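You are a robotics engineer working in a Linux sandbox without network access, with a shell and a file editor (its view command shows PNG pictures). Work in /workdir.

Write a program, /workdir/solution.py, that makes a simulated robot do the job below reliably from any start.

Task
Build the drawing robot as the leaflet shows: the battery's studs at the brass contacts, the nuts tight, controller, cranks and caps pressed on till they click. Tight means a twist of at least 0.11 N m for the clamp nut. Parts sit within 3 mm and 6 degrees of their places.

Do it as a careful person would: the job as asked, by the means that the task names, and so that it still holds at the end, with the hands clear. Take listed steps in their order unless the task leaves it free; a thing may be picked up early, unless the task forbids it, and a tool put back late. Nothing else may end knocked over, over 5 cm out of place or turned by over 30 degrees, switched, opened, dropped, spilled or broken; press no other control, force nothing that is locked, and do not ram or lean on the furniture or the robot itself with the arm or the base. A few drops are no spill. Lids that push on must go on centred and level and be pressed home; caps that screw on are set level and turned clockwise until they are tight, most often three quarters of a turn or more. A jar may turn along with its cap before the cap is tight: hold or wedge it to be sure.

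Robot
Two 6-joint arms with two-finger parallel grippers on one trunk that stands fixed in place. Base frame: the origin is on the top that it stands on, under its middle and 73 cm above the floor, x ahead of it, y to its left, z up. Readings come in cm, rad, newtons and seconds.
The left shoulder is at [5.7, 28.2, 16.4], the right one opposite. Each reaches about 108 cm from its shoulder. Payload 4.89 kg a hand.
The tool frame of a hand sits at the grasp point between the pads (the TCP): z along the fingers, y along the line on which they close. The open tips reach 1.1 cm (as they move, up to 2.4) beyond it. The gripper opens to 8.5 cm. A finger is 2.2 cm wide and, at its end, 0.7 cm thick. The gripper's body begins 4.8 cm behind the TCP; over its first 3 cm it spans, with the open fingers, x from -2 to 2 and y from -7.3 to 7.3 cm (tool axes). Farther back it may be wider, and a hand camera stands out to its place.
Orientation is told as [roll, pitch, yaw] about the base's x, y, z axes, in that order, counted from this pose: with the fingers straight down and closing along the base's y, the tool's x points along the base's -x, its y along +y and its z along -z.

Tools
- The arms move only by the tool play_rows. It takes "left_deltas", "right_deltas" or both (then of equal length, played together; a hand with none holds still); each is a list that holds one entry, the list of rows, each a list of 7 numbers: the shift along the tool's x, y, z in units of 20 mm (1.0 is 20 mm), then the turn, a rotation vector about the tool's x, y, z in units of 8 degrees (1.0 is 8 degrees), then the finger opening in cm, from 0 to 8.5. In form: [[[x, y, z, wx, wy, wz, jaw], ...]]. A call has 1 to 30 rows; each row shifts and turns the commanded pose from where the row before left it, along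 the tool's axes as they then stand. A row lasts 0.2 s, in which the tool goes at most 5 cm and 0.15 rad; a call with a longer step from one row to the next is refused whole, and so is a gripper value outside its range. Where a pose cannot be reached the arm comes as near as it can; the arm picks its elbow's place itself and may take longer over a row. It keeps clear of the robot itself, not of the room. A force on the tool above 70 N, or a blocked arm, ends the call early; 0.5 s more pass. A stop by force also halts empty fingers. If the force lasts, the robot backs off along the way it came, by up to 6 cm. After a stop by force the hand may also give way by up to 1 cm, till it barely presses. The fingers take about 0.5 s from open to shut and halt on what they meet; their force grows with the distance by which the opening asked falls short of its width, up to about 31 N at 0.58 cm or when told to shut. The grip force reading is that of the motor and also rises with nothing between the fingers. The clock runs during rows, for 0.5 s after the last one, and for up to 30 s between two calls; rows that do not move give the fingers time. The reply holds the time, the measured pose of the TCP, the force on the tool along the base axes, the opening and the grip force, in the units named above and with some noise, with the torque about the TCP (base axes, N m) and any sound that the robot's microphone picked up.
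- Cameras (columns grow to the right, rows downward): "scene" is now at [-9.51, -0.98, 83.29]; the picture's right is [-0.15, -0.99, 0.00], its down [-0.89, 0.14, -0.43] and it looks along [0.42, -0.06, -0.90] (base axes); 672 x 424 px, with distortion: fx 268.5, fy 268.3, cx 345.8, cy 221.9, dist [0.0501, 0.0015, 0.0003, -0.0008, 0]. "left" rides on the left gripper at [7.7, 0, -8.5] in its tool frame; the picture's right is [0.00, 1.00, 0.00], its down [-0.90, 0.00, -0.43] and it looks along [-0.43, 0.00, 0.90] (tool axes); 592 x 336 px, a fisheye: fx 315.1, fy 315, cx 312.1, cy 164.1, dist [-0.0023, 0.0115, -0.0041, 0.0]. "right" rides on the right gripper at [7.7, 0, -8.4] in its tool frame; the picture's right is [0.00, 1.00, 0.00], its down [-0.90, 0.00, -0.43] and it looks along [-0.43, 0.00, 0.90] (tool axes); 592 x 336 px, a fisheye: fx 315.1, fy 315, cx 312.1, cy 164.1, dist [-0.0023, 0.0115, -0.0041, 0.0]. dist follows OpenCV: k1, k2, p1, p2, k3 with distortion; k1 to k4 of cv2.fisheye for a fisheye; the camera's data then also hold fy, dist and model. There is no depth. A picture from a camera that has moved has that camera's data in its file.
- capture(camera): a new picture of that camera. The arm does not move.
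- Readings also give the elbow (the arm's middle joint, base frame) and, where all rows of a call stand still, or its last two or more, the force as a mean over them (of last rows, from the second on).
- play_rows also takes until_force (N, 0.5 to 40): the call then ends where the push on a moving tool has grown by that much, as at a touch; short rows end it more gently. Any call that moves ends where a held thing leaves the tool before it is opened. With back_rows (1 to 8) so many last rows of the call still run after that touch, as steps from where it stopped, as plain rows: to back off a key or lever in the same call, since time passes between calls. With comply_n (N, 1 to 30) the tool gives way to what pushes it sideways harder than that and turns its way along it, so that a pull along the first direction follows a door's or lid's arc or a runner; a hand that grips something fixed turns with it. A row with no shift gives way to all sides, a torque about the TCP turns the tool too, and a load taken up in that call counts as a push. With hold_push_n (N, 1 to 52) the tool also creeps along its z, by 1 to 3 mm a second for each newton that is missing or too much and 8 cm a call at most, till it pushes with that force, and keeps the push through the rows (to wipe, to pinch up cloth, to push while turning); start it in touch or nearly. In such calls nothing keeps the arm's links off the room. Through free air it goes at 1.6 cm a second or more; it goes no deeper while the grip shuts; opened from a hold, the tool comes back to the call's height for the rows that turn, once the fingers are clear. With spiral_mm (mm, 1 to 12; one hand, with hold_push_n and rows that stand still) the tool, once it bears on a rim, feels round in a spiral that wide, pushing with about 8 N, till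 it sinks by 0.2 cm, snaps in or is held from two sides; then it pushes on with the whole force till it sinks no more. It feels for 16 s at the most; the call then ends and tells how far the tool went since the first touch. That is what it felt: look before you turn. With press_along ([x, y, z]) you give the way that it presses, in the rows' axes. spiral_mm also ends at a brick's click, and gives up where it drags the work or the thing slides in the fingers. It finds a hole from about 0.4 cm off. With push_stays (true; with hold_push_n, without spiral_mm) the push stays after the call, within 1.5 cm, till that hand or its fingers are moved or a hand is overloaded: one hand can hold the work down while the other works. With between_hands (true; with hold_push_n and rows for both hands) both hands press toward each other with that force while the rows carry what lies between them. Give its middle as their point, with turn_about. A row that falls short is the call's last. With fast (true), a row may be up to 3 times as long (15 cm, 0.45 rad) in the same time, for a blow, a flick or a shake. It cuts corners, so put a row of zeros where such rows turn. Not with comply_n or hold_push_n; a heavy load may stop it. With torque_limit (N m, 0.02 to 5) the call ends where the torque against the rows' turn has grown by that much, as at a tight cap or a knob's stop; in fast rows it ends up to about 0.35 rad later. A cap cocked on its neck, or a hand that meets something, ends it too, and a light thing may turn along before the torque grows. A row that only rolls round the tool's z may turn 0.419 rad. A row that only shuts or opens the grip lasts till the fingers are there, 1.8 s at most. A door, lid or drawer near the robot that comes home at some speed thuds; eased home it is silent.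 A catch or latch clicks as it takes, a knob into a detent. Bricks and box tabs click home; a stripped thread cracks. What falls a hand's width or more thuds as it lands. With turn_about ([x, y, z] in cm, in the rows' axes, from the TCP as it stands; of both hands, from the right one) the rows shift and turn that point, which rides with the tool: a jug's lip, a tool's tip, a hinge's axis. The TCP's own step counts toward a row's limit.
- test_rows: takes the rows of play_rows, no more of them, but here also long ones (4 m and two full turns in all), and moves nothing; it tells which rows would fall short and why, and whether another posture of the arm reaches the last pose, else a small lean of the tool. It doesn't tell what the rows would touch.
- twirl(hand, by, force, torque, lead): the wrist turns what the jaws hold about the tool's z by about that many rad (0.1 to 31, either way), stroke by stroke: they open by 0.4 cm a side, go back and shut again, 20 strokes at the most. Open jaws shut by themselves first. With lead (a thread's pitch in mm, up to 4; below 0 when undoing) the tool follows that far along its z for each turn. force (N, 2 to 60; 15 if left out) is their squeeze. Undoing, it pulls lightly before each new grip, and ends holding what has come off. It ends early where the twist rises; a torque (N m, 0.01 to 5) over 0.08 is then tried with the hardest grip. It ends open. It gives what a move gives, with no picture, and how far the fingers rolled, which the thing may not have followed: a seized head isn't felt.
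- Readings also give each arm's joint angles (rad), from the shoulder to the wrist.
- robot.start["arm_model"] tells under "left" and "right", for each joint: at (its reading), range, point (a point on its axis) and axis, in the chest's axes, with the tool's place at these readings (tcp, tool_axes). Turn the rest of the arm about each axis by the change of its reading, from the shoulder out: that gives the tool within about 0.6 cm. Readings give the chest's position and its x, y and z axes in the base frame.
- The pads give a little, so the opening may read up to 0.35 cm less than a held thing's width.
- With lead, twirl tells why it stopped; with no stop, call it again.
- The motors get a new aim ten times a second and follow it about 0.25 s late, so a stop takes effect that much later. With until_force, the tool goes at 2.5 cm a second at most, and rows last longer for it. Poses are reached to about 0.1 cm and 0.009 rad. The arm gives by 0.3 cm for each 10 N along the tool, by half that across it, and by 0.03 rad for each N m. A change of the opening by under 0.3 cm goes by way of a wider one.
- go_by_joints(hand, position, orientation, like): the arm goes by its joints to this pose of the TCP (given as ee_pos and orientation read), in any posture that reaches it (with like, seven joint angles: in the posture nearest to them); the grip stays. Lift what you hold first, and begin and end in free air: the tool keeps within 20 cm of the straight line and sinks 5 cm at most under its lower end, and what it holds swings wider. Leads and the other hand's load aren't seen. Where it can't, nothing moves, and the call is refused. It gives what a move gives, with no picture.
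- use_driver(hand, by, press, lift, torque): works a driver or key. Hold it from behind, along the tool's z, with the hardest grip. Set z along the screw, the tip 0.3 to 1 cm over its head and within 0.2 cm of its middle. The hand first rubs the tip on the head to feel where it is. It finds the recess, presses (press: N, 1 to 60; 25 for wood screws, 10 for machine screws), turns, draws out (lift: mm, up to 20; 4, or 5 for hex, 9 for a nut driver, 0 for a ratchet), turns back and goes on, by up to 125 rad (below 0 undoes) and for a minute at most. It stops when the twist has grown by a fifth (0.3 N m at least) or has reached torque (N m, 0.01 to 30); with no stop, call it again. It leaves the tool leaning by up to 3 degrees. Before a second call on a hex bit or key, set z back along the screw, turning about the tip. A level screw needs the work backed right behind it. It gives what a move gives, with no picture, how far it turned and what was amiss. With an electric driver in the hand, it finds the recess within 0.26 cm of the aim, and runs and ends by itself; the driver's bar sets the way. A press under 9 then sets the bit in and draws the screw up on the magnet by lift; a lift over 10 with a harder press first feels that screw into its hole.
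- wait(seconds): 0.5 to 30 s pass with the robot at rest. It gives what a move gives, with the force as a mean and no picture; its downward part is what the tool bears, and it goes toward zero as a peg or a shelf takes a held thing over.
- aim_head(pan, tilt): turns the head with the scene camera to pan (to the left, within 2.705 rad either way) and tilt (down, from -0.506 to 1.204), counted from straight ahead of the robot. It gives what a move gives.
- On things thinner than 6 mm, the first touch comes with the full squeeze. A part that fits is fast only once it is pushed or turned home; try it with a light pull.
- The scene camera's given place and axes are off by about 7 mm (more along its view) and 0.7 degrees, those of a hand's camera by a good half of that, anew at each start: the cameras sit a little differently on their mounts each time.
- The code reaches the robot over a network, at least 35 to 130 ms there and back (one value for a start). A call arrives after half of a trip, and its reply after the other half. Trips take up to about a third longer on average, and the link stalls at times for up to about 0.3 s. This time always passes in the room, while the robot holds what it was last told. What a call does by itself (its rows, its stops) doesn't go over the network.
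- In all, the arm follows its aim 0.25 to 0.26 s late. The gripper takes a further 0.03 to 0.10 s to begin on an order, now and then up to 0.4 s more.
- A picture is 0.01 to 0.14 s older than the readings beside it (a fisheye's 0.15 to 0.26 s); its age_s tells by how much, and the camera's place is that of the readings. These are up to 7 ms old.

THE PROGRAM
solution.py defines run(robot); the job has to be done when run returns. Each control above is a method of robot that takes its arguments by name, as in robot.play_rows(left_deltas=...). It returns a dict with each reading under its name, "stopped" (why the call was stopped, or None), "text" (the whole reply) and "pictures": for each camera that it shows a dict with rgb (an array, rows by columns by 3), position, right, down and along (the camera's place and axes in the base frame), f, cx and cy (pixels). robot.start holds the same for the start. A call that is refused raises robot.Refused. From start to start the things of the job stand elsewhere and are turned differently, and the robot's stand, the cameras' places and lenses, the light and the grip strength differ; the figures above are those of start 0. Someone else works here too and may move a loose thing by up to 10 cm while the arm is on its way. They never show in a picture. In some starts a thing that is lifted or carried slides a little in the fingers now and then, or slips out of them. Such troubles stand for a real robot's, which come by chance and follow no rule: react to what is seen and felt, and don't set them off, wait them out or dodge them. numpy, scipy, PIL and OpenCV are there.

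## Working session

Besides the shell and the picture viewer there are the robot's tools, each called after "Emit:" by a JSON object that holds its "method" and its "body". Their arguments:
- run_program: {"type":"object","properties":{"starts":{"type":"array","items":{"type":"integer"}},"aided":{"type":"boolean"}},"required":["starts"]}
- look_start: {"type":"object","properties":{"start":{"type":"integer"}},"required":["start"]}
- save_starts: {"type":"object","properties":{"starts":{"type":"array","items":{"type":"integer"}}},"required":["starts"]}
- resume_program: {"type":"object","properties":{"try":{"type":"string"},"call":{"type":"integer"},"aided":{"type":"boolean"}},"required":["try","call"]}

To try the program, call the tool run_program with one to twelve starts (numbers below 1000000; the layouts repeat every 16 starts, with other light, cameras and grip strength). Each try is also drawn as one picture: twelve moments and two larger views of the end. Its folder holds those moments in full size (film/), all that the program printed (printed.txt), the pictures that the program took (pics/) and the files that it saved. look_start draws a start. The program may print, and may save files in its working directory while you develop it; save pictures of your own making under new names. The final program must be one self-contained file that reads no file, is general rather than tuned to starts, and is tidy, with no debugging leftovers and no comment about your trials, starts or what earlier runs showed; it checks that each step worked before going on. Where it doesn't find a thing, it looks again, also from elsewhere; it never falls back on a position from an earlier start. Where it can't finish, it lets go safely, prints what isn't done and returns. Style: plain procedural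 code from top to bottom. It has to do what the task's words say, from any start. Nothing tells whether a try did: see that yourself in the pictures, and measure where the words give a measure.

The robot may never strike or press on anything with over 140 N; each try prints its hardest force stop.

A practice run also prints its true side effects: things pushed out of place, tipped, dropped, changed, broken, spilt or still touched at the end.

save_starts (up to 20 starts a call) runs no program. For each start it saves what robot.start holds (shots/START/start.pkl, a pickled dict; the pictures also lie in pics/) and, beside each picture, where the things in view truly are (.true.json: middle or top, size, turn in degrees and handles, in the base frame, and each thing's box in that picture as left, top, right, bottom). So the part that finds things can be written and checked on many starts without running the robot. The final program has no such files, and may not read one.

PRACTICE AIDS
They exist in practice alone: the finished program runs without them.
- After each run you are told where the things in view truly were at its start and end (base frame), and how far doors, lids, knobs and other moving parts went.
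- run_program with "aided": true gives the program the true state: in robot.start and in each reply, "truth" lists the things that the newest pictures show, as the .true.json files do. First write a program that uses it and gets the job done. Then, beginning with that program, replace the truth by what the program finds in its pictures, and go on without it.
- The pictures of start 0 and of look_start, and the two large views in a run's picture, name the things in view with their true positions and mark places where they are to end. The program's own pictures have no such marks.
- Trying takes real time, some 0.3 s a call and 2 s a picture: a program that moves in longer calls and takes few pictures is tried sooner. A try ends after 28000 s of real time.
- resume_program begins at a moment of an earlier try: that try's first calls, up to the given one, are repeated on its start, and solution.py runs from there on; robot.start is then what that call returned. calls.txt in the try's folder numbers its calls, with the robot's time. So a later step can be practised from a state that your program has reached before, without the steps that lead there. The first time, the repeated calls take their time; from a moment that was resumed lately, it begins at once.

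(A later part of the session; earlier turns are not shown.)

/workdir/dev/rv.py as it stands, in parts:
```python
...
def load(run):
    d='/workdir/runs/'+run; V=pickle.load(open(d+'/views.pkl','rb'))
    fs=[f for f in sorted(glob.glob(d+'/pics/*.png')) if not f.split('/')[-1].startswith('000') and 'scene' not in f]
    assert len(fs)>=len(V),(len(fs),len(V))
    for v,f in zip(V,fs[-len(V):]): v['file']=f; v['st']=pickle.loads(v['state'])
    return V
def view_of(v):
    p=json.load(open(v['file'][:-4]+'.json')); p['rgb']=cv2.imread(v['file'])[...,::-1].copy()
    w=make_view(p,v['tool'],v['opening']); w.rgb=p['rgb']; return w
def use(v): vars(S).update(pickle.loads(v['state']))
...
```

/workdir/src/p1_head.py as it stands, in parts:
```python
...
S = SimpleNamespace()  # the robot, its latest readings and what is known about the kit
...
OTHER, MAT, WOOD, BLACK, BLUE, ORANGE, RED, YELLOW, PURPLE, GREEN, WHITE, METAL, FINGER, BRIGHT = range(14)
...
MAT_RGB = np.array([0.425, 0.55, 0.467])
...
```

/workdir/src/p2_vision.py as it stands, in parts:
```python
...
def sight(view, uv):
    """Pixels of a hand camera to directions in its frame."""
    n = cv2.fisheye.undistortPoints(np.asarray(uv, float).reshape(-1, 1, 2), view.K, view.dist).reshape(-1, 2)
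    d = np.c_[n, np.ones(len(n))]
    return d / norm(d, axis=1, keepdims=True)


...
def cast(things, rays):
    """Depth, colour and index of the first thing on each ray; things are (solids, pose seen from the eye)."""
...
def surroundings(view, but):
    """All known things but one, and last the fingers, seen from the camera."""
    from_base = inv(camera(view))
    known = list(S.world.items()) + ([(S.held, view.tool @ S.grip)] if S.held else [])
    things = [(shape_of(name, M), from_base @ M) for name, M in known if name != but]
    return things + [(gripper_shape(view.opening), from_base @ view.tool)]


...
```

View /workdir/dev/o.png

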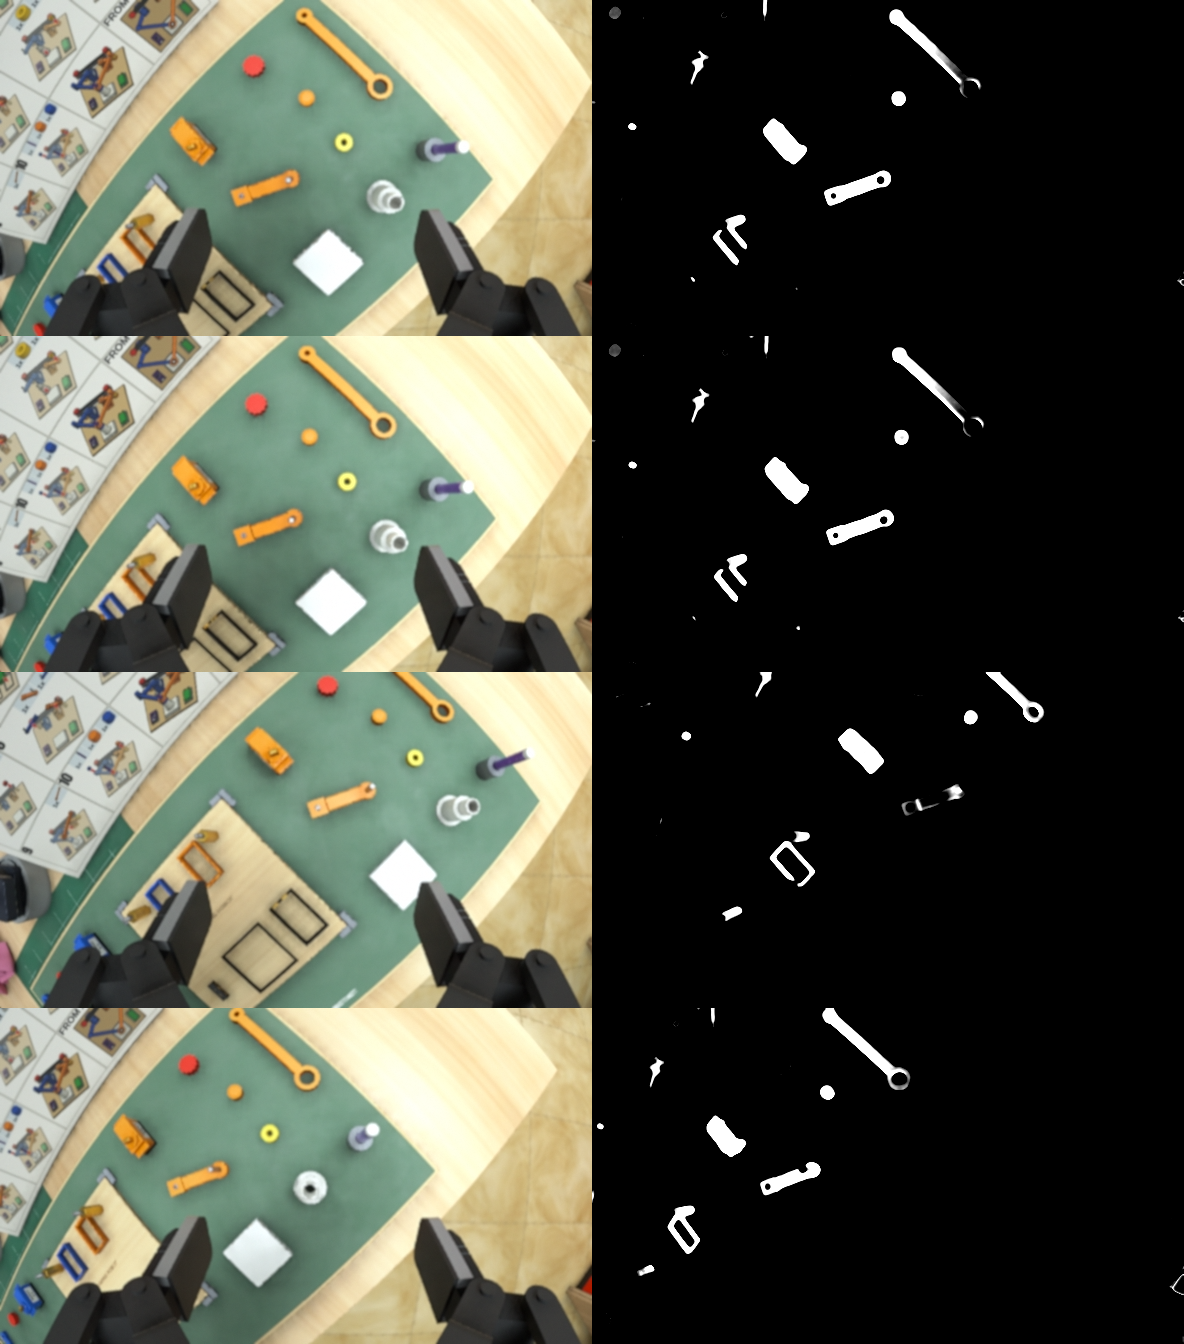

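```bash
cd /workdir/dev; cat > stats.py <<'E'
from rv import *
import sys
def balanced(rgb):
    img = cv2.GaussianBlur(rgb.astype(np.float32)/255, (0, 0), 0.7)
    h, s, v = cv2.split(cv2.cvtColor(img, cv2.COLOR_RGB2HSV))
    on_mat = (h > 82) & (h < 175) & (s > 0.13) & (s < 0.34) & (v > 0.22)
    gain = MAT_RGB / np.median(img[on_mat], axis=0) if on_mat.mean() > 0.005 else np.ones(3)
    h, s, v = cv2.split(cv2.cvtColor(np.minimum(img * gain / gain.min(), 1).astype(np.float32), cv2.COLOR_RGB2HSV))
    return np.stack([h,s,v*gain.min(),img.max(2)],-1),gain,on_mat.mean()
out=[]
for run in sys.argv[1:]:
    V=load(run)
    for k,v in enumerate(V[7:]):
        use(v); w=view_of(v)
        uv=np.stack(np.meshgrid(np.arange(0,592,2),np.arange(0,336,2)),-1).reshape(-1,2)
        th=surroundings(w,None); names=list(S.world)+([S.held] if S.held else [])+['finger']
        d,c,i=(a.reshape(168,296) for a in cast(th,sight(w,uv)))
        hsv,g,m=balanced(w.rgb); hsv=hsv[::2,::2]
        key=(c*64+i+1).astype(np.float32); ker=np.ones((3,3),np.uint8)
        ok=(cv2.erode(key,ker)==cv2.dilate(key,ker))&(i>=0)
        for kk in np.unique(key[ok]):
            px=hsv[ok&(key==kk)]; px=px[np.random.permutation(len(px))[:60]]
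            out.append((run,k+7,int(kk)//64,names[int(kk)%64-1],px,g,m))
pickle.dump(out,open('stats_%s.pkl'%sys.argv[1],'wb'))
E
(python3 stats.py 015_start0 015_start1 015_start2 & python3 stats.py 015_start3 015_start4 015_start7; wait); cat > st2.py <<'E'
from rv import *
out=sum([pickle.load(open(f,'rb')) for f in glob.glob('stats_*.pkl')],[])
N='OTHER MAT WOOD BLACK BLUE ORANGE RED YELLOW PURPLE GREEN WHITE METAL FINGER'.split()
for c in range(1,13):
    print(N[c])
    for run in sorted({o[0] for o in out}):
        px=[o[4] for o in out if o[0]==run and o[2]==c]
        if not px: continue
        px=np.vstack(px); h=px[:,0] if c!=RED else (px[:,0]+180)%360-180
        q=(2,10,50,90,98)
        print('  ',run[-6:],'h',np.percentile(h,q).round(0),'s',np.percentile(px[:,1],q).round(2),'v',np.percentile(px[:,2],q).round(2))
E
python3 st2.py
```

```text
MAT
   start0 h [ 57. 136. 141. 143. 146.] s [0.19 0.21 0.23 0.25 0.28] v [0.27 0.36 0.55 0.63 0.7 ]
   start1 h [110. 135. 140. 143. 145.] s [0.19 0.21 0.22 0.24 0.25] v [0.34 0.44 0.55 0.65 0.71]
   start2 h [123. 135. 140. 143. 144.] s [0.2  0.21 0.23 0.24 0.26] v [0.25 0.34 0.55 0.65 0.72]
   start3 h [112. 133. 140. 143. 144.] s [0.2  0.21 0.23 0.24 0.25] v [0.24 0.32 0.54 0.64 0.7 ]
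   start4 h [118. 134. 140. 144. 149.] s [0.2  0.21 0.23 0.25 0.27] v [0.24 0.33 0.54 0.63 0.71]
   start7 h [107. 132. 140. 143. 145.] s [0.19 0.21 0.23 0.24 0.25] v [0.25 0.34 0.54 0.63 0.71]
WOOD
   start0 h [35. 37. 39. 44. 59.] s [0.2  0.26 0.3  0.35 0.38] v [0.4  0.62 0.88 1.02 1.08]
   start1 h [31. 35. 38. 42. 47.] s [0.22 0.27 0.33 0.38 0.43] v [0.46 0.63 0.89 1.12 1.26]
   start2 h [34. 36. 39. 42. 53.] s [0.24 0.28 0.32 0.37 0.41] v [0.34 0.56 0.87 1.08 1.19]
   start3 h [33. 35. 38. 47. 60.] s [0.22 0.27 0.32 0.37 0.41] v [0.38 0.56 0.84 1.04 1.15]
   start4 h [35. 36. 39. 42. 44.] s [0.26 0.28 0.33 0.38 0.44] v [0.36 0.54 0.86 1.07 1.19]
   start7 h [33. 35. 38. 40. 42.] s [0.28 0.29 0.32 0.36 0.41] v [0.39 0.56 0.88 1.08 1.2 ]
BLACK
   start0 h [ 18.  32.  60. 230. 332.] s [0.02 0.04 0.14 0.35 0.53] v [0.08 0.12 0.2  0.33 0.44]
   start1 h [ 10.  28.  40. 270. 349.] s [0.01 0.03 0.18 0.46 0.68] v [0.09 0.12 0.19 0.28 0.4 ]
   start2 h [ 19.  33.  47. 229. 322.] s [0.02 0.04 0.16 0.39 0.52] v [0.07 0.1  0.18 0.3  0.46]
   start3 h [ 15.  32.  59. 233. 330.] s [0.01 0.03 0.13 0.36 0.56] v [0.07 0.1  0.19 0.3  0.43]
   start4 h [ 21.  33.  58. 225. 281.] s [0.02 0.04 0.16 0.45 0.65] v [0.05 0.09 0.18 0.29 0.41]
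   start7 h [ 16.  32.  60. 243. 334.] s [0.01 0.04 0.11 0.39 0.56] v [0.07 0.1  0.18 0.3  0.49]
BLUE
   start0 h [215. 219. 221. 227. 235.] s [0.18 0.46 0.71 0.82 0.88] v [0.2  0.27 0.57 0.91 1.02]
   start1 h [218. 220. 222. 230. 244.] s [0.23 0.42 0.73 0.82 0.88] v [0.21 0.32 0.59 0.97 1.09]
   start2 h [217. 219. 221. 227. 235.] s [0.23 0.45 0.73 0.84 0.9 ] v [0.14 0.22 0.49 0.89 1.  ]
   start3 h [215. 219. 221. 226. 236.] s [0.23 0.45 0.71 0.83 0.89] v [0.16 0.23 0.48 0.87 0.98]
   start4 h [216. 219. 221. 226. 235.] s [0.23 0.46 0.73 0.84 0.9 ] v [0.16 0.23 0.5  0.91 1.05]
   start7 h [218. 219. 222. 228. 236.] s [0.24 0.47 0.73 0.86 0.91] v [0.15 0.24 0.52 0.9  1.01]
ORANGE
   start0 h [23. 26. 31. 35. 39.] s [0.45 0.62 0.8  0.93 0.99] v [0.33 0.41 0.76 1.   1.08]
   start1 h [23. 26. 30. 33. 35.] s [0.54 0.72 0.89 0.98 1.  ] v [0.34 0.44 0.77 1.07 1.17]
   start2 h [23. 26. 31. 36. 40.] s [0.52 0.67 0.83 0.96 0.99] v [0.27 0.38 0.77 1.07 1.24]
   start3 h [20. 26. 30. 39. 43.] s [0.36 0.64 0.82 0.95 0.99] v [0.24 0.38 0.72 1.02 1.14]
   start4 h [23. 26. 30. 34. 37.] s [0.44 0.62 0.82 0.97 1.  ] v [0.29 0.39 0.72 1.07 1.26]
   start7 h [22. 26. 30. 33. 34.] s [0.51 0.68 0.84 0.96 0.99] v [0.27 0.36 0.78 1.15 1.3 ]
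RED
   start0 h [ 1.  2.  4.  8. 13.] s [0.46 0.58 0.75 0.84 0.89] v [0.23 0.32 0.72 0.97 1.03]
   start1 h [ 2.  3.  5.  8. 14.] s [0.54 0.68 0.79 0.88 0.92] v [0.2  0.36 0.68 1.04 1.12]
   start2 h [ 1.  2.  4.  8. 10.] s [0.53 0.63 0.77 0.87 0.92] v [0.17 0.28 0.64 1.02 1.19]
   start3 h [ 1.  2.  4.  8. 14.] s [0.48 0.62 0.75 0.85 0.9 ] v [0.19 0.31 0.61 0.99 1.05]
   start4 h [-1.  1.  4.  8. 13.] s [0.47 0.59 0.77 0.89 0.94] v [0.16 0.28 0.61 1.   1.18]
   start7 h [ 1.  2.  4.  7. 10.] s [0.52 0.6  0.78 0.88 0.93] v [0.17 0.32 0.71 1.06 1.27]
YELLOW
   start0 h [42. 46. 52. 57. 60.] s [0.49 0.57 0.78 0.92 0.97] v [0.2  0.34 0.79 0.99 1.09]
   start1 h [40. 44. 49. 51. 51.] s [0.67 0.75 0.91 0.99 1.  ] v [0.27 0.35 0.77 1.05 1.17]
   start2 h [40. 43. 51. 59. 60.] s [0.54 0.61 0.85 0.98 1.  ] v [0.18 0.34 0.74 1.07 1.13]
   start3 h [41. 44. 50. 60. 60.] s [0.55 0.65 0.84 0.97 1.  ] v [0.25 0.37 0.7  0.99 1.06]
   start4 h [39. 43. 50. 58. 61.] s [0.47 0.56 0.85 0.99 1.  ] v [0.2  0.34 0.65 1.06 1.1 ]
   start7 h [39. 41. 49. 52. 55.] s [0.61 0.68 0.83 0.99 1.  ] v [0.29 0.39 0.75 1.14 1.2 ]
PURPLE
   start0 h [246. 256. 264. 270. 283.] s [0.05 0.23 0.55 0.65 0.68] v [0.23 0.32 0.49 0.73 1.11]
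   start1 h [247. 260. 265. 272. 291.] s [0.15 0.31 0.57 0.64 0.69] v [0.18 0.37 0.51 0.72 0.96]
   start2 h [246. 261. 265. 274. 309.] s [0.13 0.34 0.59 0.66 0.7 ] v [0.16 0.29 0.45 0.69 1.01]
   start3 h [250. 260. 265. 277. 328.] s [0.11 0.3  0.56 0.65 0.68] v [0.17 0.28 0.45 0.69 1.02]
   start4 h [234. 252. 265. 275. 313.] s [0.09 0.2  0.55 0.66 0.71] v [0.17 0.3  0.47 0.87 1.3 ]
   start7 h [251. 262. 265. 272. 324.] s [0.17 0.37 0.61 0.67 0.72] v [0.17 0.31 0.47 0.68 0.83]
GREEN
   start0 h [110. 125. 132. 134. 155.] s [0.07 0.25 0.61 0.71 0.77] v [0.26 0.36 0.7  0.92 1.01]
   start1 h [108. 123. 130. 132. 144.] s [0.17 0.35 0.64 0.7  0.73] v [0.23 0.42 0.68 0.87 1.  ]
   start2 h [106. 125. 132. 139. 183.] s [0.02 0.19 0.64 0.71 0.75] v [0.26 0.38 0.73 0.98 1.14]
   start3 h [ 92. 121. 132. 133. 142.] s [0.05 0.3  0.64 0.71 0.75] v [0.23 0.38 0.71 0.91 1.04]
   start4 h [107. 121. 131. 143. 186.] s [0.08 0.22 0.64 0.71 0.77] v [0.21 0.29 0.68 0.98 1.11]
   start7 h [108. 125. 131. 133. 149.] s [0.12 0.28 0.66 0.71 0.75] v [0.23 0.38 0.73 0.99 1.12]
WHITE
   start0 h [ 31.  42.  77. 277. 320.] s [0.   0.   0.02 0.1  0.2 ] v [0.35 0.52 0.86 1.05 1.15]
   start1 h [ 26.  37. 174. 208. 232.] s [0.   0.   0.03 0.12 0.24] v [0.26 0.52 0.82 1.18 1.27]
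   start2 h [ 31.  39. 106. 300. 300.] s [0.   0.   0.02 0.13 0.2 ] v [0.22 0.43 0.8  1.1  1.26]
   start3 h [ 18.  35.  60. 197. 322.] s [0.   0.   0.02 0.12 0.2 ] v [0.28 0.45 0.75 1.01 1.11]
   start4 h [ 31.  39. 152. 267. 300.] s [0.   0.   0.04 0.14 0.24] v [0.23 0.43 0.79 1.16 1.33]
   start7 h [ 22.  34.  88. 300. 334.] s [0.   0.   0.02 0.12 0.2 ] v [0.2  0.43 0.77 1.15 1.26]
METAL
   start0 h [ 26.  32. 175. 226. 262.] s [0.01 0.04 0.1  0.71 0.88] v [0.14 0.27 0.51 0.76 0.95]
   start1 h [ 20.  28. 180. 238. 291.] s [0.01 0.03 0.11 0.74 0.91] v [0.19 0.26 0.54 0.79 1.11]
   start2 h [ 27.  34. 174. 225. 282.] s [0.01 0.04 0.11 0.73 0.86] v [0.13 0.23 0.48 0.77 0.97]
   start3 h [ 26.  33. 176. 227. 300.] s [0.01 0.03 0.1  0.7  0.84] v [0.13 0.25 0.49 0.76 0.96]
   start4 h [ 28.  36. 198. 223. 262.] s [0.02 0.05 0.13 0.72 0.87] v [0.12 0.24 0.49 0.79 1.08]
   start7 h [ 11.  29. 194. 243. 311.] s [0.01 0.04 0.1  0.71 0.86] v [0.15 0.23 0.49 0.78 0.99]
FINGER
   start0 h [ 11.  28.  44. 155. 267.] s [0.02 0.04 0.19 0.35 0.65] v [0.04 0.1  0.2  0.83 1.02]
   start1 h [ 17.  26.  37. 142. 230.] s [0.02 0.08 0.23 0.39 0.62] v [0.06 0.11 0.23 0.91 1.11]
   start2 h [ 15.  29.  43. 143. 236.] s [0.02 0.05 0.21 0.38 0.59] v [0.04 0.08 0.2  0.8  1.14]
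   start3 h [ 14.  30.  46. 143. 229.] s [0.02 0.05 0.19 0.36 0.73] v [0.04 0.1  0.21 0.84 1.05]
   start4 h [ 18.  30.  47. 151. 232.] s [0.02 0.06 0.21 0.36 0.64] v [0.03 0.08 0.2  0.82 1.08]
   start7 h [ 10.  27.  40. 142. 266.] s [0.02 0.07 0.22 0.39 0.72] v [0.04 0.09 0.21 0.82 1.08]
```

```bash
cd /workdir; sed -n '/CHECKPOINT orange cap$/,/END/p' runs/015_start3/log.txt | cut -c1-170 | grep -v TEST; for s in 1 4 7; do echo; sed -n '/CHECKPOINT orange cap over$/,/END/p' runs/015_start$s/log.txt | cut -c1-170 | grep -E 'hop|pushed|snap|placed'; done
```

```text
366 734s == CHECKPOINT orange cap
368 737s grasp orange cap True lean 0 dir 165
369 737s measured 0.862 [27.98  4.04 -0.88  0.  ] T-
372 742s closed 1.62 40.2 [-0.4, -0.3, -0.1]
373 742s grip 0.96 [-0.17 -0.04 -0.  ] free 1.00 [-0.06 -0.04 -0.14] [-0. -0.  0.] T-
375 745s == CHECKPOINT orange cap over
376 745s grip 1.00 [-0.03 -0.02 -0.  ] free 1.00 [ 0.   -0.02 -0.04] [-0. -0.  0.] T-
381 750s   hop [0. 0. 0.] False [0.   0.03 0.17] [0.8, 0.4, 2.6] [0.02, -0.04, 0.02]
382 752s    pushed off [0.04 0.08 0.53] F [0.5, 0.6, 2.6] T [0.02, 0.0, -0.02] jaw 1.62
383 754s    pushed off [0.02 0.07 0.49] F [0.6, 0.2, 4.2] T [0.01, -0.03, 0.02] jaw 1.58
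384 756s    pushed off [ 0.17  0.13 -0.31] F [4.2, 2.3, 11.1] T [0.05, -0.05, -0.03] jaw 1.58
384 756s !!!! not home
386 757s grip 1.00 [-0.07 -0.03  0.  ] free 1.00 [-0.05 -0.03 -0.03] [-0. -0.  0.] T-
391 763s   hop [0. 0. 0.] False [-0.04  0.03  0.03] [0.0, 0.7, 1.1] [-0.02, -0.01, -0.02]
392 764s    pushed off [0.05 0.12 0.35] F [1.4, -0.3, 1.4] T [0.05, -0.01, 0.01] jaw 1.58
393 766s    pushed off [ 0.22  0.14 -0.26] F [4.8, 0.7, 9.6] T [0.04, -0.02, -0.02] jaw 1.58
394 768s    pushed off [ 0.23  0.19 -0.37] F [6.5, -0.5, 15.4] T [-0.03, -0.06, 0.0] jaw 1.58
394 768s !!!! not home
396 768s grip 1.00 [-0.02  0.    0.  ] free 1.00 [-0.01  0.   -0.01] [-0. -0.  0.] T-
399 772s   hop [0. 0. 0.] False [0.11 0.06 0.02] [0.1, 0.1, -0.4] [0.06, -0.02, 0.0]
400 774s    pushed off [ 0.2   0.17 -0.15] F [2.3, 0.3, 3.4] T [-0.02, 0.02, -0.03] jaw 1.58
401 776s    pushed off [ 0.23  0.13 -0.31] F [4.5, 0.5, 10.2] T [0.02, -0.01, 0.01] jaw 1.58
402 777s    pushed off [ 0.26  0.16 -0.35] F [6.2, 0.4, 15.6] T [0.04, -0.02, 0.02] jaw 1.58
402 777s !!!! not home
410 788s grasp orange cap True lean 0 dir 120
411 788s measured 0.862 [-17.07   8.14  -0.88 -45.44] T-
413 792s closed 1.53 39.9 [0.3, -0.1, -0.1]
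414 792s grip 0.75 [-0.08 -0.09 -0.  ] free 0.75 [-0.06 -0.09 -0.02] [-0. -0. -0.] T-
416 795s == CHECKPOINT orange cap over
417 795s grip 1.00 [ 0.02  0.06 -0.  ] free 1.00 [ 0.09  0.06 -0.07] [-0.  0. -0.] T-
423 802s   hop [0. 0. 0.] True [0.02 0.04 0.28] [-0.2, 0.2, 0.3] [0.0, -0.04, -0.02]
425 804s   hop [-0.  0.  0.] True [0.14 0.02 0.25] [-0.7, 0.7, 0.9] [0.01, 0.0, 0.01]
428 808s   hop [0.13 0.   0.  ] True [0.06 0.01 0.28] [0.3, 0.0, 1.0] [-0.03, 0.01, -0.03]
431 811s   hop [-0.1   0.09  0.  ] False [-0.11  0.09 -0.05] [1.1, 0.0, -0.5] [0.04, 0.04, -0.04]
432 811s    TEXT play_rows heard: snap
432 813s    pushed off [-0.06  0.08 -0.02] F [0.8, -0.4, 1.5] T [-0.02, 0.0, 0.01] jaw 1.53
436 817s placed orange cap 1.00 [  7.99   2.73   7.   -60.05] goal [  7.95   2.62   7.   -44.88] T-
436 817s == CHECKPOINT blue cap
438 820s grasp blue cap True lean 0 dir 150
439 820s measured 0.892 [-28.     3.94  -0.88   0.  ] T[-0.  -0.1  0.1] y45 t0
442 825s closed 1.55 39.7 [-0.2, -0.4, -0.6]
443 825s grip 0.96 [-0.1  -0.04 -0.  ] free 0.96 [-0.04 -0.05 -0.08] [-0. -0. -0.] T[-0.1  0.1  0.2] y44 t0
445 828s == CHECKPOINT blue cap over
446 828s grip 0.00 [ 0. -0. -0.] free 0.00 [ 0. -0. -0.] [-0. -0. -0.] T[-0.1 -0.   0.2] y75 t0
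453 836s grasp blue cap True lean 0 dir -180
454 836s measured 0.877 [-17.09   7.89  -0.88  30.2 ] T[0.  0.1 0.1] y74 t0
456 841s closed 1.6 39.1 [0.0, -0.3, 0.6]
457 841s grip 0.88 [-0.09 -0.04 -0.  ] free 0.92 [-0.03 -0.04 -0.07] [-0. -0.  0.] T[-0.1 -0.1  0.1] y74 t0
459 843s == CHECKPOINT blue cap over
460 843s grip 0.00 [ 0.  0. -0.] free 0.00 [ 0.  0. -0.] [-0. -0. -0.] T[-0.1 -0.   0.2] y74 t0
467 853s grasp blue cap True lean 0 dir -180
468 853s measured 0.859 [-17.13   8.25  -0.88  30.2 ] T[0.  0.  0.1] y74 t0
471 859s closed 1.62 40.2 [0.1, -0.9, 2.2]
472 859s grip 0.81 [ 0.02 -0.02  0.  ] free 0.81 [ 0.02 -0.02 -0.  ] [-0. -0.  0.] T[0.  0.1 0.1] y74 t0
474 861s == CHECKPOINT blue cap over
475 861s grip 0.00 [0. 0. 0.] free 0.00 [0. 0. 0.] [-0. -0. -0.] T[-0.   0.1  0.1] y74 t0
482 870s grasp blue cap True lean 0 dir -180
483 870s measured 0.877 [-17.1    7.89  -0.88  30.2 ] T[0.1 0.1 0.1] y74 t0
485 874s closed 1.58 39.6 [0.0, 0.1, 0.0]
486 874s grip 0.88 [-0.16 -0.02 -0.  ] free 0.84 [-0.08 -0.03 -0.09] [-0. -0.  0.] T[-0.1 -0.1  0.2] y73 t0
488 876s == CHECKPOINT blue cap over
489 876s grip 1.00 [ 0.06 -0.01  0.  ] free 1.00 [ 0.03 -0.01  0.03] [-0. -0.  0.] T[-0.1 -0.   0.3] y73 t0
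495 883s   hop [0. 0. 0.] False [-0.11 -0.07  0.06] [-0.1, 0.6, -0.4] [0.0, 0.0, 0.0]
496 885s    pushed off [-0.08  0.06 -0.07] F [-0.2, 0.1, 2.2] T [0.02, 0.0, -0.02] jaw 1.58
497 885s    TEXT play_rows heard: snap
497 886s    pushed off [-0.14  0.09 -0.26] F [-2.5, -3.2, 12.6] T [0.0, 0.04, 0.0] jaw 1.58
501 890s placed blue cap 0.00 [-8.06  2.59  6.   30.2 ] goal [ -7.9    2.58   6.   -44.88] T[0.  0.1 0.2] y72 t0
504 892s placed blue cap 0.88 [-8.07  2.69  6.   30.2 ] goal [ -7.9    2.58   6.   -44.88] T[0.1 0.1 0.2] y72 t0
504 892s END ['tile', 'battery', 'controller', 'orange servo', 'blue servo', 'bar', 'first nut', 'second nut', 'orange crank', 'blue crank', 'spacer', 'carriage', 'blue l

329 696s   hop [0. 0. 0.] False [0.12 0.   0.03] [-1.7, 1.1, -0.1] [0.02, 0.02, 0.03]
330 696s    TEXT play_rows heard: snap
330 698s    pushed off [-0.02 -0.05 -0.01] F [-0.9, -0.7, -0.4] T [0.02, 0.06, 0.01] jaw 1.6
334 700s placed orange cap 0.97 [  8.08   2.7    7.   -15.13] goal [   8.02    2.74    7.   -134.93] T-
362 736s   hop [0. 0. 0.] True [-0.04  0.1   0.2 ] [0.1, 0.8, 0.7] [0.02, -0.02, 0.0]
364 738s   hop [-0.  0.  0.] False [-0.01  0.02  0.04] [0.0, -0.1, -0.2] [-0.01, 0.02, 0.01]
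365 738s    TEXT play_rows heard: snap
365 741s    pushed off [-0.04  0.05 -0.12] F [-0.6, -0.3, 1.8] T [0.0, 0.07, 0.0] jaw 1.59
369 744s placed blue cap 0.91 [-8.03  2.71  6.   15.24] goal [  -7.96    2.72    6.   -134.93] T[0.  0.1 0.2] y150 t1

367 743s   hop [0. 0. 0.] True [0.07 0.03 0.29] [-0.7, 0.3, 1.8] [0.0, -0.02, 0.01]
370 746s   hop [-0.  0.  0.] True [0.11 0.08 0.25] [-0.8, 0.0, 1.0] [0.0, -0.02, 0.02]
373 750s   hop [0.13 0.   0.  ] True [0.09 0.04 0.21] [-0.5, 0.1, 0.1] [-0.01, 0.01, -0.02]
379 756s   hop [-0.1   0.09  0.  ] True [0.02 0.1  0.2 ] [-0.4, 0.1, -0.7] [0.03, -0.01, -0.01]
382 760s   hop [ 0.01 -0.13  0.  ] True [ 0.   -0.07  0.29] [-0.1, 0.3, 0.1] [0.0, -0.01, 0.0]
385 764s   hop [0.08 0.1  0.  ] False [ 0.1   0.13 -0.09] [-0.1, 1.4, 0.0] [-0.02, -0.02, 0.03]
386 766s    pushed off [0.23 0.07 0.01] F [-0.2, -0.2, 1.7] T [0.02, 0.01, 0.03] jaw 1.61
387 766s    TEXT play_rows heard: snap
387 767s    pushed off [ 0.28  0.08 -0.16] F [1.3, 1.4, 11.3] T [-0.03, 0.05, -0.02] jaw 1.61
391 771s placed orange cap 0.92 [  8.18   2.62   7.   -30.08] goal [  7.98   2.61   7.   -45.02] T-
470 853s   hop [0. 0. 0.] False [-0.1  -0.07  0.07] [-0.3, 1.1, -0.1] [-0.02, 0.01, -0.01]
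471 854s    pushed off [-0.04  0.01  0.08] F [-0.9, -1.0, 1.2] T [0.02, -0.01, -0.04] jaw 1.6
472 854s    TEXT play_rows heard: snap
472 856s    pushed off [-0.04  0.17 -0.16] F [-4.9, -3.9, 16.2] T [-0.04, 0.04, -0.02] jaw 1.6
476 860s placed blue cap 0.96 [-8.08  2.69  6.   75.16] goal [ -7.87   2.71   6.   -45.02] T[0.1 0.  0.2] y120 t1

440 822s   hop [0. 0. 0.] True [-0.03 -0.04  0.25] [0.5, 0.0, 1.1] [0.0, -0.03, -0.01]
446 827s   hop [-0.  0.  0.] True [0.02 0.09 0.25] [0.4, -0.8, 0.5] [-0.02, 0.0, 0.02]
449 831s   hop [0.13 0.   0.  ] False [ 0.12 -0.03  0.04] [0.3, 0.0, -0.3] [-0.01, 0.01, -0.03]
450 831s    TEXT play_rows heard: snap
450 833s    pushed off [ 0.17  0.02 -0.12] F [-0.7, -1.0, 0.4] T [-0.04, 0.04, -0.01] jaw 1.59
454 836s placed orange cap 0.93 [  8.12   2.69   7.   -44.92] goal [  8.05   2.7    7.   -45.02] T-
481 868s   hop [0. 0. 0.] True [-0.09 -0.05  0.2 ] [0.3, -0.1, 0.8] [0.01, 0.02, 0.0]
484 871s   hop [-0.  0.  0.] True [0.03 0.06 0.22] [0.2, -0.3, 1.3] [0.02, -0.01, 0.01]
487 874s   hop [0.13 0.   0.  ] True [ 0.15 -0.02  0.22] [0.5, 0.2, 0.4] [0.04, -0.04, 0.01]
491 879s   hop [-0.1   0.09  0.  ] True [-0.15  0.02  0.21] [0.2, -0.5, 0.5] [0.01, 0.03, 0.0]
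494 882s   hop [ 0.01 -0.13  0.  ] True [-0.04 -0.14  0.1 ] [0.4, 0.3, -0.5] [0.02, 0.0, -0.03]
495 884s    pushed off [ 0.04 -0.22 -0.06] F [-0.5, -0.8, 1.0] T [0.0, -0.01, 0.0] jaw 1.6
496 884s    TEXT play_rows heard: snap
496 886s    pushed off [-0.05 -0.25 -0.26] F [-3.7, -6.6, 13.2] T [-0.15, 0.07, 0.03] jaw 1.6
500 890s placed blue cap 1.00 [ -8.1    2.65   6.   -45.21] goal [ -8.02   2.69   6.   -45.02] T[-0.1  0.   0.2] y0 t1
```

```bash
cd /workdir; grep -hE 'turned|rolled' runs/015_start*/log.txt | cut -c1-140; grep -h -E 'hop' runs/015_start[0147]/log.txt | awk '{print $4,$5,$6,$7,$8}' | sort | uniq -c | sort -rn | head
```

```text
68 78s    TEST right hand would fall short: row 13 (row 13: the arm would meet the robot's body; short by 1.1 cm and 0.0 rad; no clear postu
141 171s    TEST right hand would fall short: row 13 (row 13: the arm would meet the robot's body; short by 0.6 cm and 0.0 rad; no clear pos
142 171s    TEST right hand would fall short: row 18 (row 18: the arm would meet the robot's body; short by 0.8 cm and 0.017 rad; no clear p
177 216s    TEXT twirl fingers rolled: 21.468 | strokes: 8
178 286s    TEXT twirl fingers rolled: 17.104 | strokes: 8 | stopped: the twist at the wrist rose to the torque asked for
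178 359s turned 38.572
198 383s    TEXT twirl fingers rolled: 18.326 | strokes: 7
199 442s    TEXT twirl fingers rolled: 18.85 | strokes: 7
200 508s    TEXT twirl fingers rolled: 0.733 | strokes: 2 | stopped: the twist at the wrist rose to the torque asked for
200 529s turned 37.909
294 625s    TEST right hand would fall short: row 13 (row 13: the arm would meet the robot's body; short by 0.6 cm and 0.0 rad; no clear pos
295 625s    TEST right hand would fall short: row 29 (row 29: the arm would meet the robot's body; short by 0.6 cm and 0.0 rad; no clear pos
141 204s    TEXT twirl fingers rolled: 21.468 | strokes: 8
142 272s    TEXT twirl fingers rolled: 16.633 | strokes: 8 | stopped: the twist at the wrist rose to the torque asked for
142 345s turned 38.101
160 366s    TEXT twirl fingers rolled: 18.5 | strokes: 7
161 425s    TEXT twirl fingers rolled: 18.675 | strokes: 7
162 491s    TEXT twirl fingers rolled: 0.716 | strokes: 2 | stopped: the twist at the wrist rose to the torque asked for
162 512s turned 37.891
269 630s    TEST left hand would fall short: row 11 (row 11: the arm would meet the robot's body; short by 0.8 cm and 0.0 rad; no clear post
270 630s    TEST left hand would fall short: row 15 (row 15: the arm would meet the robot's body; short by 0.5 cm and 0.0 rad; no clear post
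294 655s    TEST left hand would fall short: row 13 (row 13: the arm would meet the robot's body; short by 4.9 cm and 0.0 rad; no clear post
295 655s    TEST left hand would fall short: row 11 (row 11: the arm would meet the robot's body; short by 5.6 cm and 0.0 rad; no clear post
296 655s    TEST left hand would fall short: row 9 (row 9: the arm would meet the robot's body; short by 3.5 cm and 0.0 rad; no clear postur
59 76s    TEST right hand would fall short: row 14 (row 14: the arm would meet the robot's body; short by 0.9 cm and 0.0 rad; no clear postu
136 180s    TEST right hand would fall short: row 13 (row 13: the arm would meet the robot's body; short by 0.6 cm and 0.0 rad; no clear pos
137 180s    TEST right hand would fall short: row 18 (row 18: the arm would meet the robot's body; short by 0.8 cm and 0.017 rad; no clear p
168 238s    TEXT twirl fingers rolled: 21.468 | strokes: 8
169 307s    TEXT twirl fingers rolled: 16.633 | strokes: 8 | stopped: the twist at the wrist rose to the torque asked for
169 378s turned 38.101
187 404s    TEXT twirl fingers rolled: 18.326 | strokes: 7
188 462s    TEXT twirl fingers rolled: 18.85 | strokes: 7
189 529s    TEXT twirl fingers rolled: 0.541 | strokes: 2 | stopped: the twist at the wrist rose to the torque asked for
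189 549s turned 37.717
274 643s    TEST right hand would fall short: row 13 (row 13: the arm would meet the robot's body; short by 0.5 cm and 0.0 rad; no clear pos
275 643s    TEST right hand would fall short: row 29 (row 29: the arm would meet the robot's body; short by 0.6 cm and 0.0 rad; no clear pos
280 651s    TEST right hand would fall short: row 4 (row 4: the arm would meet the robot's body; short by 0.8 cm and 0.0 rad; no clear postu
281 651s    TEST right hand would fall short: row 18 (row 18: the arm would meet the robot's body; short by 0.5 cm and 0.0 rad; no clear pos
379 764s    TEST right hand would fall short: row 10 (row 10: the arm would meet the robot's body; short by 1.1 cm and 0.0 rad; no clear pos
380 764s    TEST right hand would fall short: row 10 (row 10: the arm would meet the robot's body; short by 1.1 cm and 0.0 rad; no clear pos
381 764s    TEST right hand would fall short: row 10 (row 10: the arm would meet the robot's body; short by 1.1 cm and 0.0 rad; no clear pos
382 764s    TEST right hand would fall short: row 10 (row 10: the arm would meet the robot's body; short by 1.1 cm and 0.0 rad; no clear pos
383 764s    TEST right hand would fall short: row 10 (row 10: the arm would meet the robot's body; short by 1.1 cm and 0.0 rad; no clear pos
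384 764s    TEST right hand would fall short: row 10 (row 10: the arm would meet the robot's body; short by 1.1 cm and 0.0 rad; no clear pos
385 764s    TEST right hand would fall short: row 10 (row 10: the arm would meet the robot's body; short by 1.1 cm and 0.0 rad; no clear pos
386 764s    TEST right hand would fall short: row 10 (row 10: the arm would meet the robot's body; short by 1.1 cm and 0.0 rad; no clear pos
387 764s    TEST right hand would fall short: row 10 (row 10: the arm would meet the robot's body; short by 1.1 cm and 0.0 rad; no clear pos
388 764s    TEST right hand would fall short: row 11 (row 11: the arm would meet the robot's body; short by 1.1 cm and 0.0 rad; no clear pos
389 764s    TEST right hand would fall short: row 11 (row 11: the arm would meet the robot's body; short by 1.1 cm and 0.0 rad; no clear pos
390 764s    TEST right hand would fall short: row 13 (row 13: the arm would meet the robot's body; short by 0.8 cm and 0.0 rad; no clear pos
391 764s    TEST right hand would fall short: row 13 (row 13: the arm would meet the robot's body; short by 0.8 cm and 0.0 rad; no clear pos
392 764s    TEST right hand would fall short: row 15 (row 15: the arm would meet the robot's body; short by 0.9 cm and 0.0 rad; no clear pos
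393 764s    TEST right hand would fall short: row 16 (row 16: the arm would meet the robot's body; short by 0.9 cm and 0.0 rad; no clear pos
394 764s    TEST right hand would fall short: row 18 (row 18: the arm would meet the robot's body; short by 1.1 cm and 0.0 rad; no clear pos
395 764s    TEST right hand would fall short: row 20 (row 20: the arm would meet the robot's body; short by 0.7 cm and 0.0 rad; no clear pos
396 764s    TEST right hand would fall short: row 22 (row 22: the arm would meet the robot's body; short by 0.9 cm and 0.0 rad; no clear pos
397 764s    TEST right hand would fall short: row 24 (row 24: the arm would meet the robot's body; short by 0.9 cm and 0.0 rad; no clear pos
398 764s    TEST right hand would fall short: row 26 (row 26: the arm would meet the robot's body; short by 0.9 cm and 0.0 rad; no clear pos
399 764s    TEST right hand would fall short: row 28 (row 28: the arm would meet the robot's body; short by 1.1 cm and 0.0 rad; no clear pos
400 764s    TEST right hand would fall short: row 15 (row 15: the arm would meet the robot's body; short by 0.8 cm and 0.017 rad; no clear p
401 764s    TEST right hand would fall short: row 16 (row 16: the arm would meet the robot's body; short by 0.9 cm and 0.017 rad; no clear p
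165 219s    TEXT twirl fingers rolled: 18.326 | strokes: 7
166 279s    TEXT twirl fingers rolled: 18.85 | strokes: 7
167 345s    TEXT twirl fingers rolled: 1.117 | strokes: 3 | stopped: the twist at the wrist rose to the torque asked for
167 366s turned 38.293
186 389s    TEXT twirl fingers rolled: 18.326 | strokes: 7
187 448s    TEXT twirl fingers rolled: 18.85 | strokes: 7
188 515s    TEXT twirl fingers rolled: 0.716 | strokes: 2 | stopped: the twist at the wrist rose to the torque asked for
188 535s turned 37.892
58 78s    TEST right hand would fall short: row 13 (row 13: the arm would meet the robot's body; short by 0.9 cm and 0.0 rad; no clear postu
131 179s    TEST right hand would fall short: row 13 (row 13: the arm would meet the robot's body; short by 0.8 cm and 0.0 rad; no clear pos
132 179s    TEST right hand would fall short: row 18 (row 18: the arm would meet the robot's body; short by 0.9 cm and 0.017 rad; no clear p
164 226s    TEXT twirl fingers rolled: 21.468 | strokes: 8
165 296s    TEXT twirl fingers rolled: 16.633 | strokes: 8 | stopped: the twist at the wrist rose to the torque asked for
165 370s turned 38.101
183 392s    TEXT twirl fingers rolled: 21.468 | strokes: 8
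184 460s    TEXT twirl fingers rolled: 16.633 | strokes: 8 | stopped: the twist at the wrist rose to the torque asked for
184 533s turned 38.101
271 629s    TEST right hand would fall short: row 13 (row 13: the arm would meet the robot's body; short by 0.8 cm and 0.0 rad; no clear pos
272 629s    TEST right hand would fall short: row 29 (row 29: the arm would meet the robot's body; short by 0.8 cm and 0.0 rad; no clear pos
392 771s    TEST right hand would fall short: row 10 (row 10: the arm would meet the robot's body; short by 0.9 cm and 0.0 rad; no clear pos
393 771s    TEST right hand would fall short: row 10 (row 10: the arm would meet the robot's body; short by 1.1 cm and 0.0 rad; no clear pos
394 771s    TEST right hand would fall short: row 10 (row 10: the arm would meet the robot's body; short by 1.1 cm and 0.0 rad; no clear pos
395 771s    TEST right hand would fall short: row 10 (row 10: the arm would meet the robot's body; short by 0.9 cm and 0.0 rad; no clear pos
396 771s    TEST right hand would fall short: row 10 (row 10: the arm would meet the robot's body; short by 1.1 cm and 0.0 rad; no clear pos
397 771s    TEST right hand would fall short: row 10 (row 10: the arm would meet the robot's body; short by 1.1 cm and 0.0 rad; no clear pos
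398 771s    TEST right hand would fall short: row 10 (row 10: the arm would meet the robot's body; short by 0.9 cm and 0.0 rad; no clear pos
399 771s    TEST right hand would fall short: row 10 (row 10: the arm would meet the robot's body; short by 0.9 cm and 0.0 rad; no clear pos
400 771s    TEST right hand would fall short: row 10 (row 10: the arm would meet the robot's body; short by 0.9 cm and 0.0 rad; no clear pos
401 771s    TEST right hand would fall short: row 11 (row 11: the arm would meet the robot's body; short by 0.9 cm and 0.0 rad; no clear pos
402 771s    TEST right hand would fall short: row 11 (row 11: the arm would meet the robot's body; short by 0.9 cm and 0.0 rad; no clear pos
403 771s    TEST right hand would fall short: row 13 (row 13: the arm would meet the robot's body; short by 0.8 cm and 0.0 rad; no clear pos
404 771s    TEST right hand would fall short: row 13 (row 13: the arm would meet the robot's body; short by 0.8 cm and 0.0 rad; no clear pos
405 771s    TEST right hand would fall short: row 15 (row 15: the arm would meet the robot's body; short by 0.8 cm and 0.0 rad; no clear pos
406 771s    TEST right hand would fall short: row 15 (row 15: the arm would meet the robot's body; short by 0.8 cm and 0.0 rad; no clear pos
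407 771s    TEST right hand would fall short: row 16 (row 16: the arm would meet the robot's body; short by 0.8 cm and 0.0 rad; no clear pos
408 771s    TEST right hand would fall short: row 16 (row 16: the arm would meet the robot's body; short by 0.8 cm and 0.0 rad; no clear pos
409 771s    TEST right hand would fall short: row 18 (row 18: the arm would meet the robot's body; short by 0.9 cm and 0.0 rad; no clear pos
410 771s    TEST right hand would fall short: row 20 (row 20: the arm would meet the robot's body; short by 0.7 cm and 0.0 rad; no clear pos
411 771s    TEST right hand would fall short: row 22 (row 22: the arm would meet the robot's body; short by 0.9 cm and 0.0 rad; no clear pos
412 771s    TEST right hand would fall short: row 24 (row 24: the arm would meet the robot's body; short by 0.8 cm and 0.0 rad; no clear pos
413 771s    TEST right hand would fall short: row 26 (row 26: the arm would meet the robot's body; short by 0.9 cm and 0.0 rad; no clear pos
414 771s    TEST right hand would fall short: row 28 (row 28: the arm would meet the robot's body; short by 1.1 cm and 0.0 rad; no clear pos
166 222s    TEXT twirl fingers rolled: 18.326 | strokes: 7
167 280s    TEXT twirl fingers rolled: 18.85 | strokes: 7
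168 347s    TEXT twirl fingers rolled: 0.716 | strokes: 2 | stopped: the twist at the wrist rose to the torque asked for
168 368s turned 37.892
189 392s    TEXT twirl fingers rolled: 18.326 | strokes: 7
190 451s    TEXT twirl fingers rolled: 18.85 | strokes: 7
191 518s    TEXT twirl fingers rolled: 0.733 | strokes: 2 | stopped: the twist at the wrist rose to the torque asked for
191 539s turned 37.909
      4 [0.13 0. 0. ] True
      3 [0. 0. 0.] False [
      3 [-0.1 0.09 0. ] True
      3 [ 0.01 -0.13 0. ]
      2 [0. 0. 0.] True [
      2 [0. 0. 0.] False [-0.07
      2 [0. 0. 0.] False [-0.05
      2 [0. 0. 0.] False [-0.01
      1 [0.26 0. 0. ] True
      1 [0.13 0. 0. ] False
```

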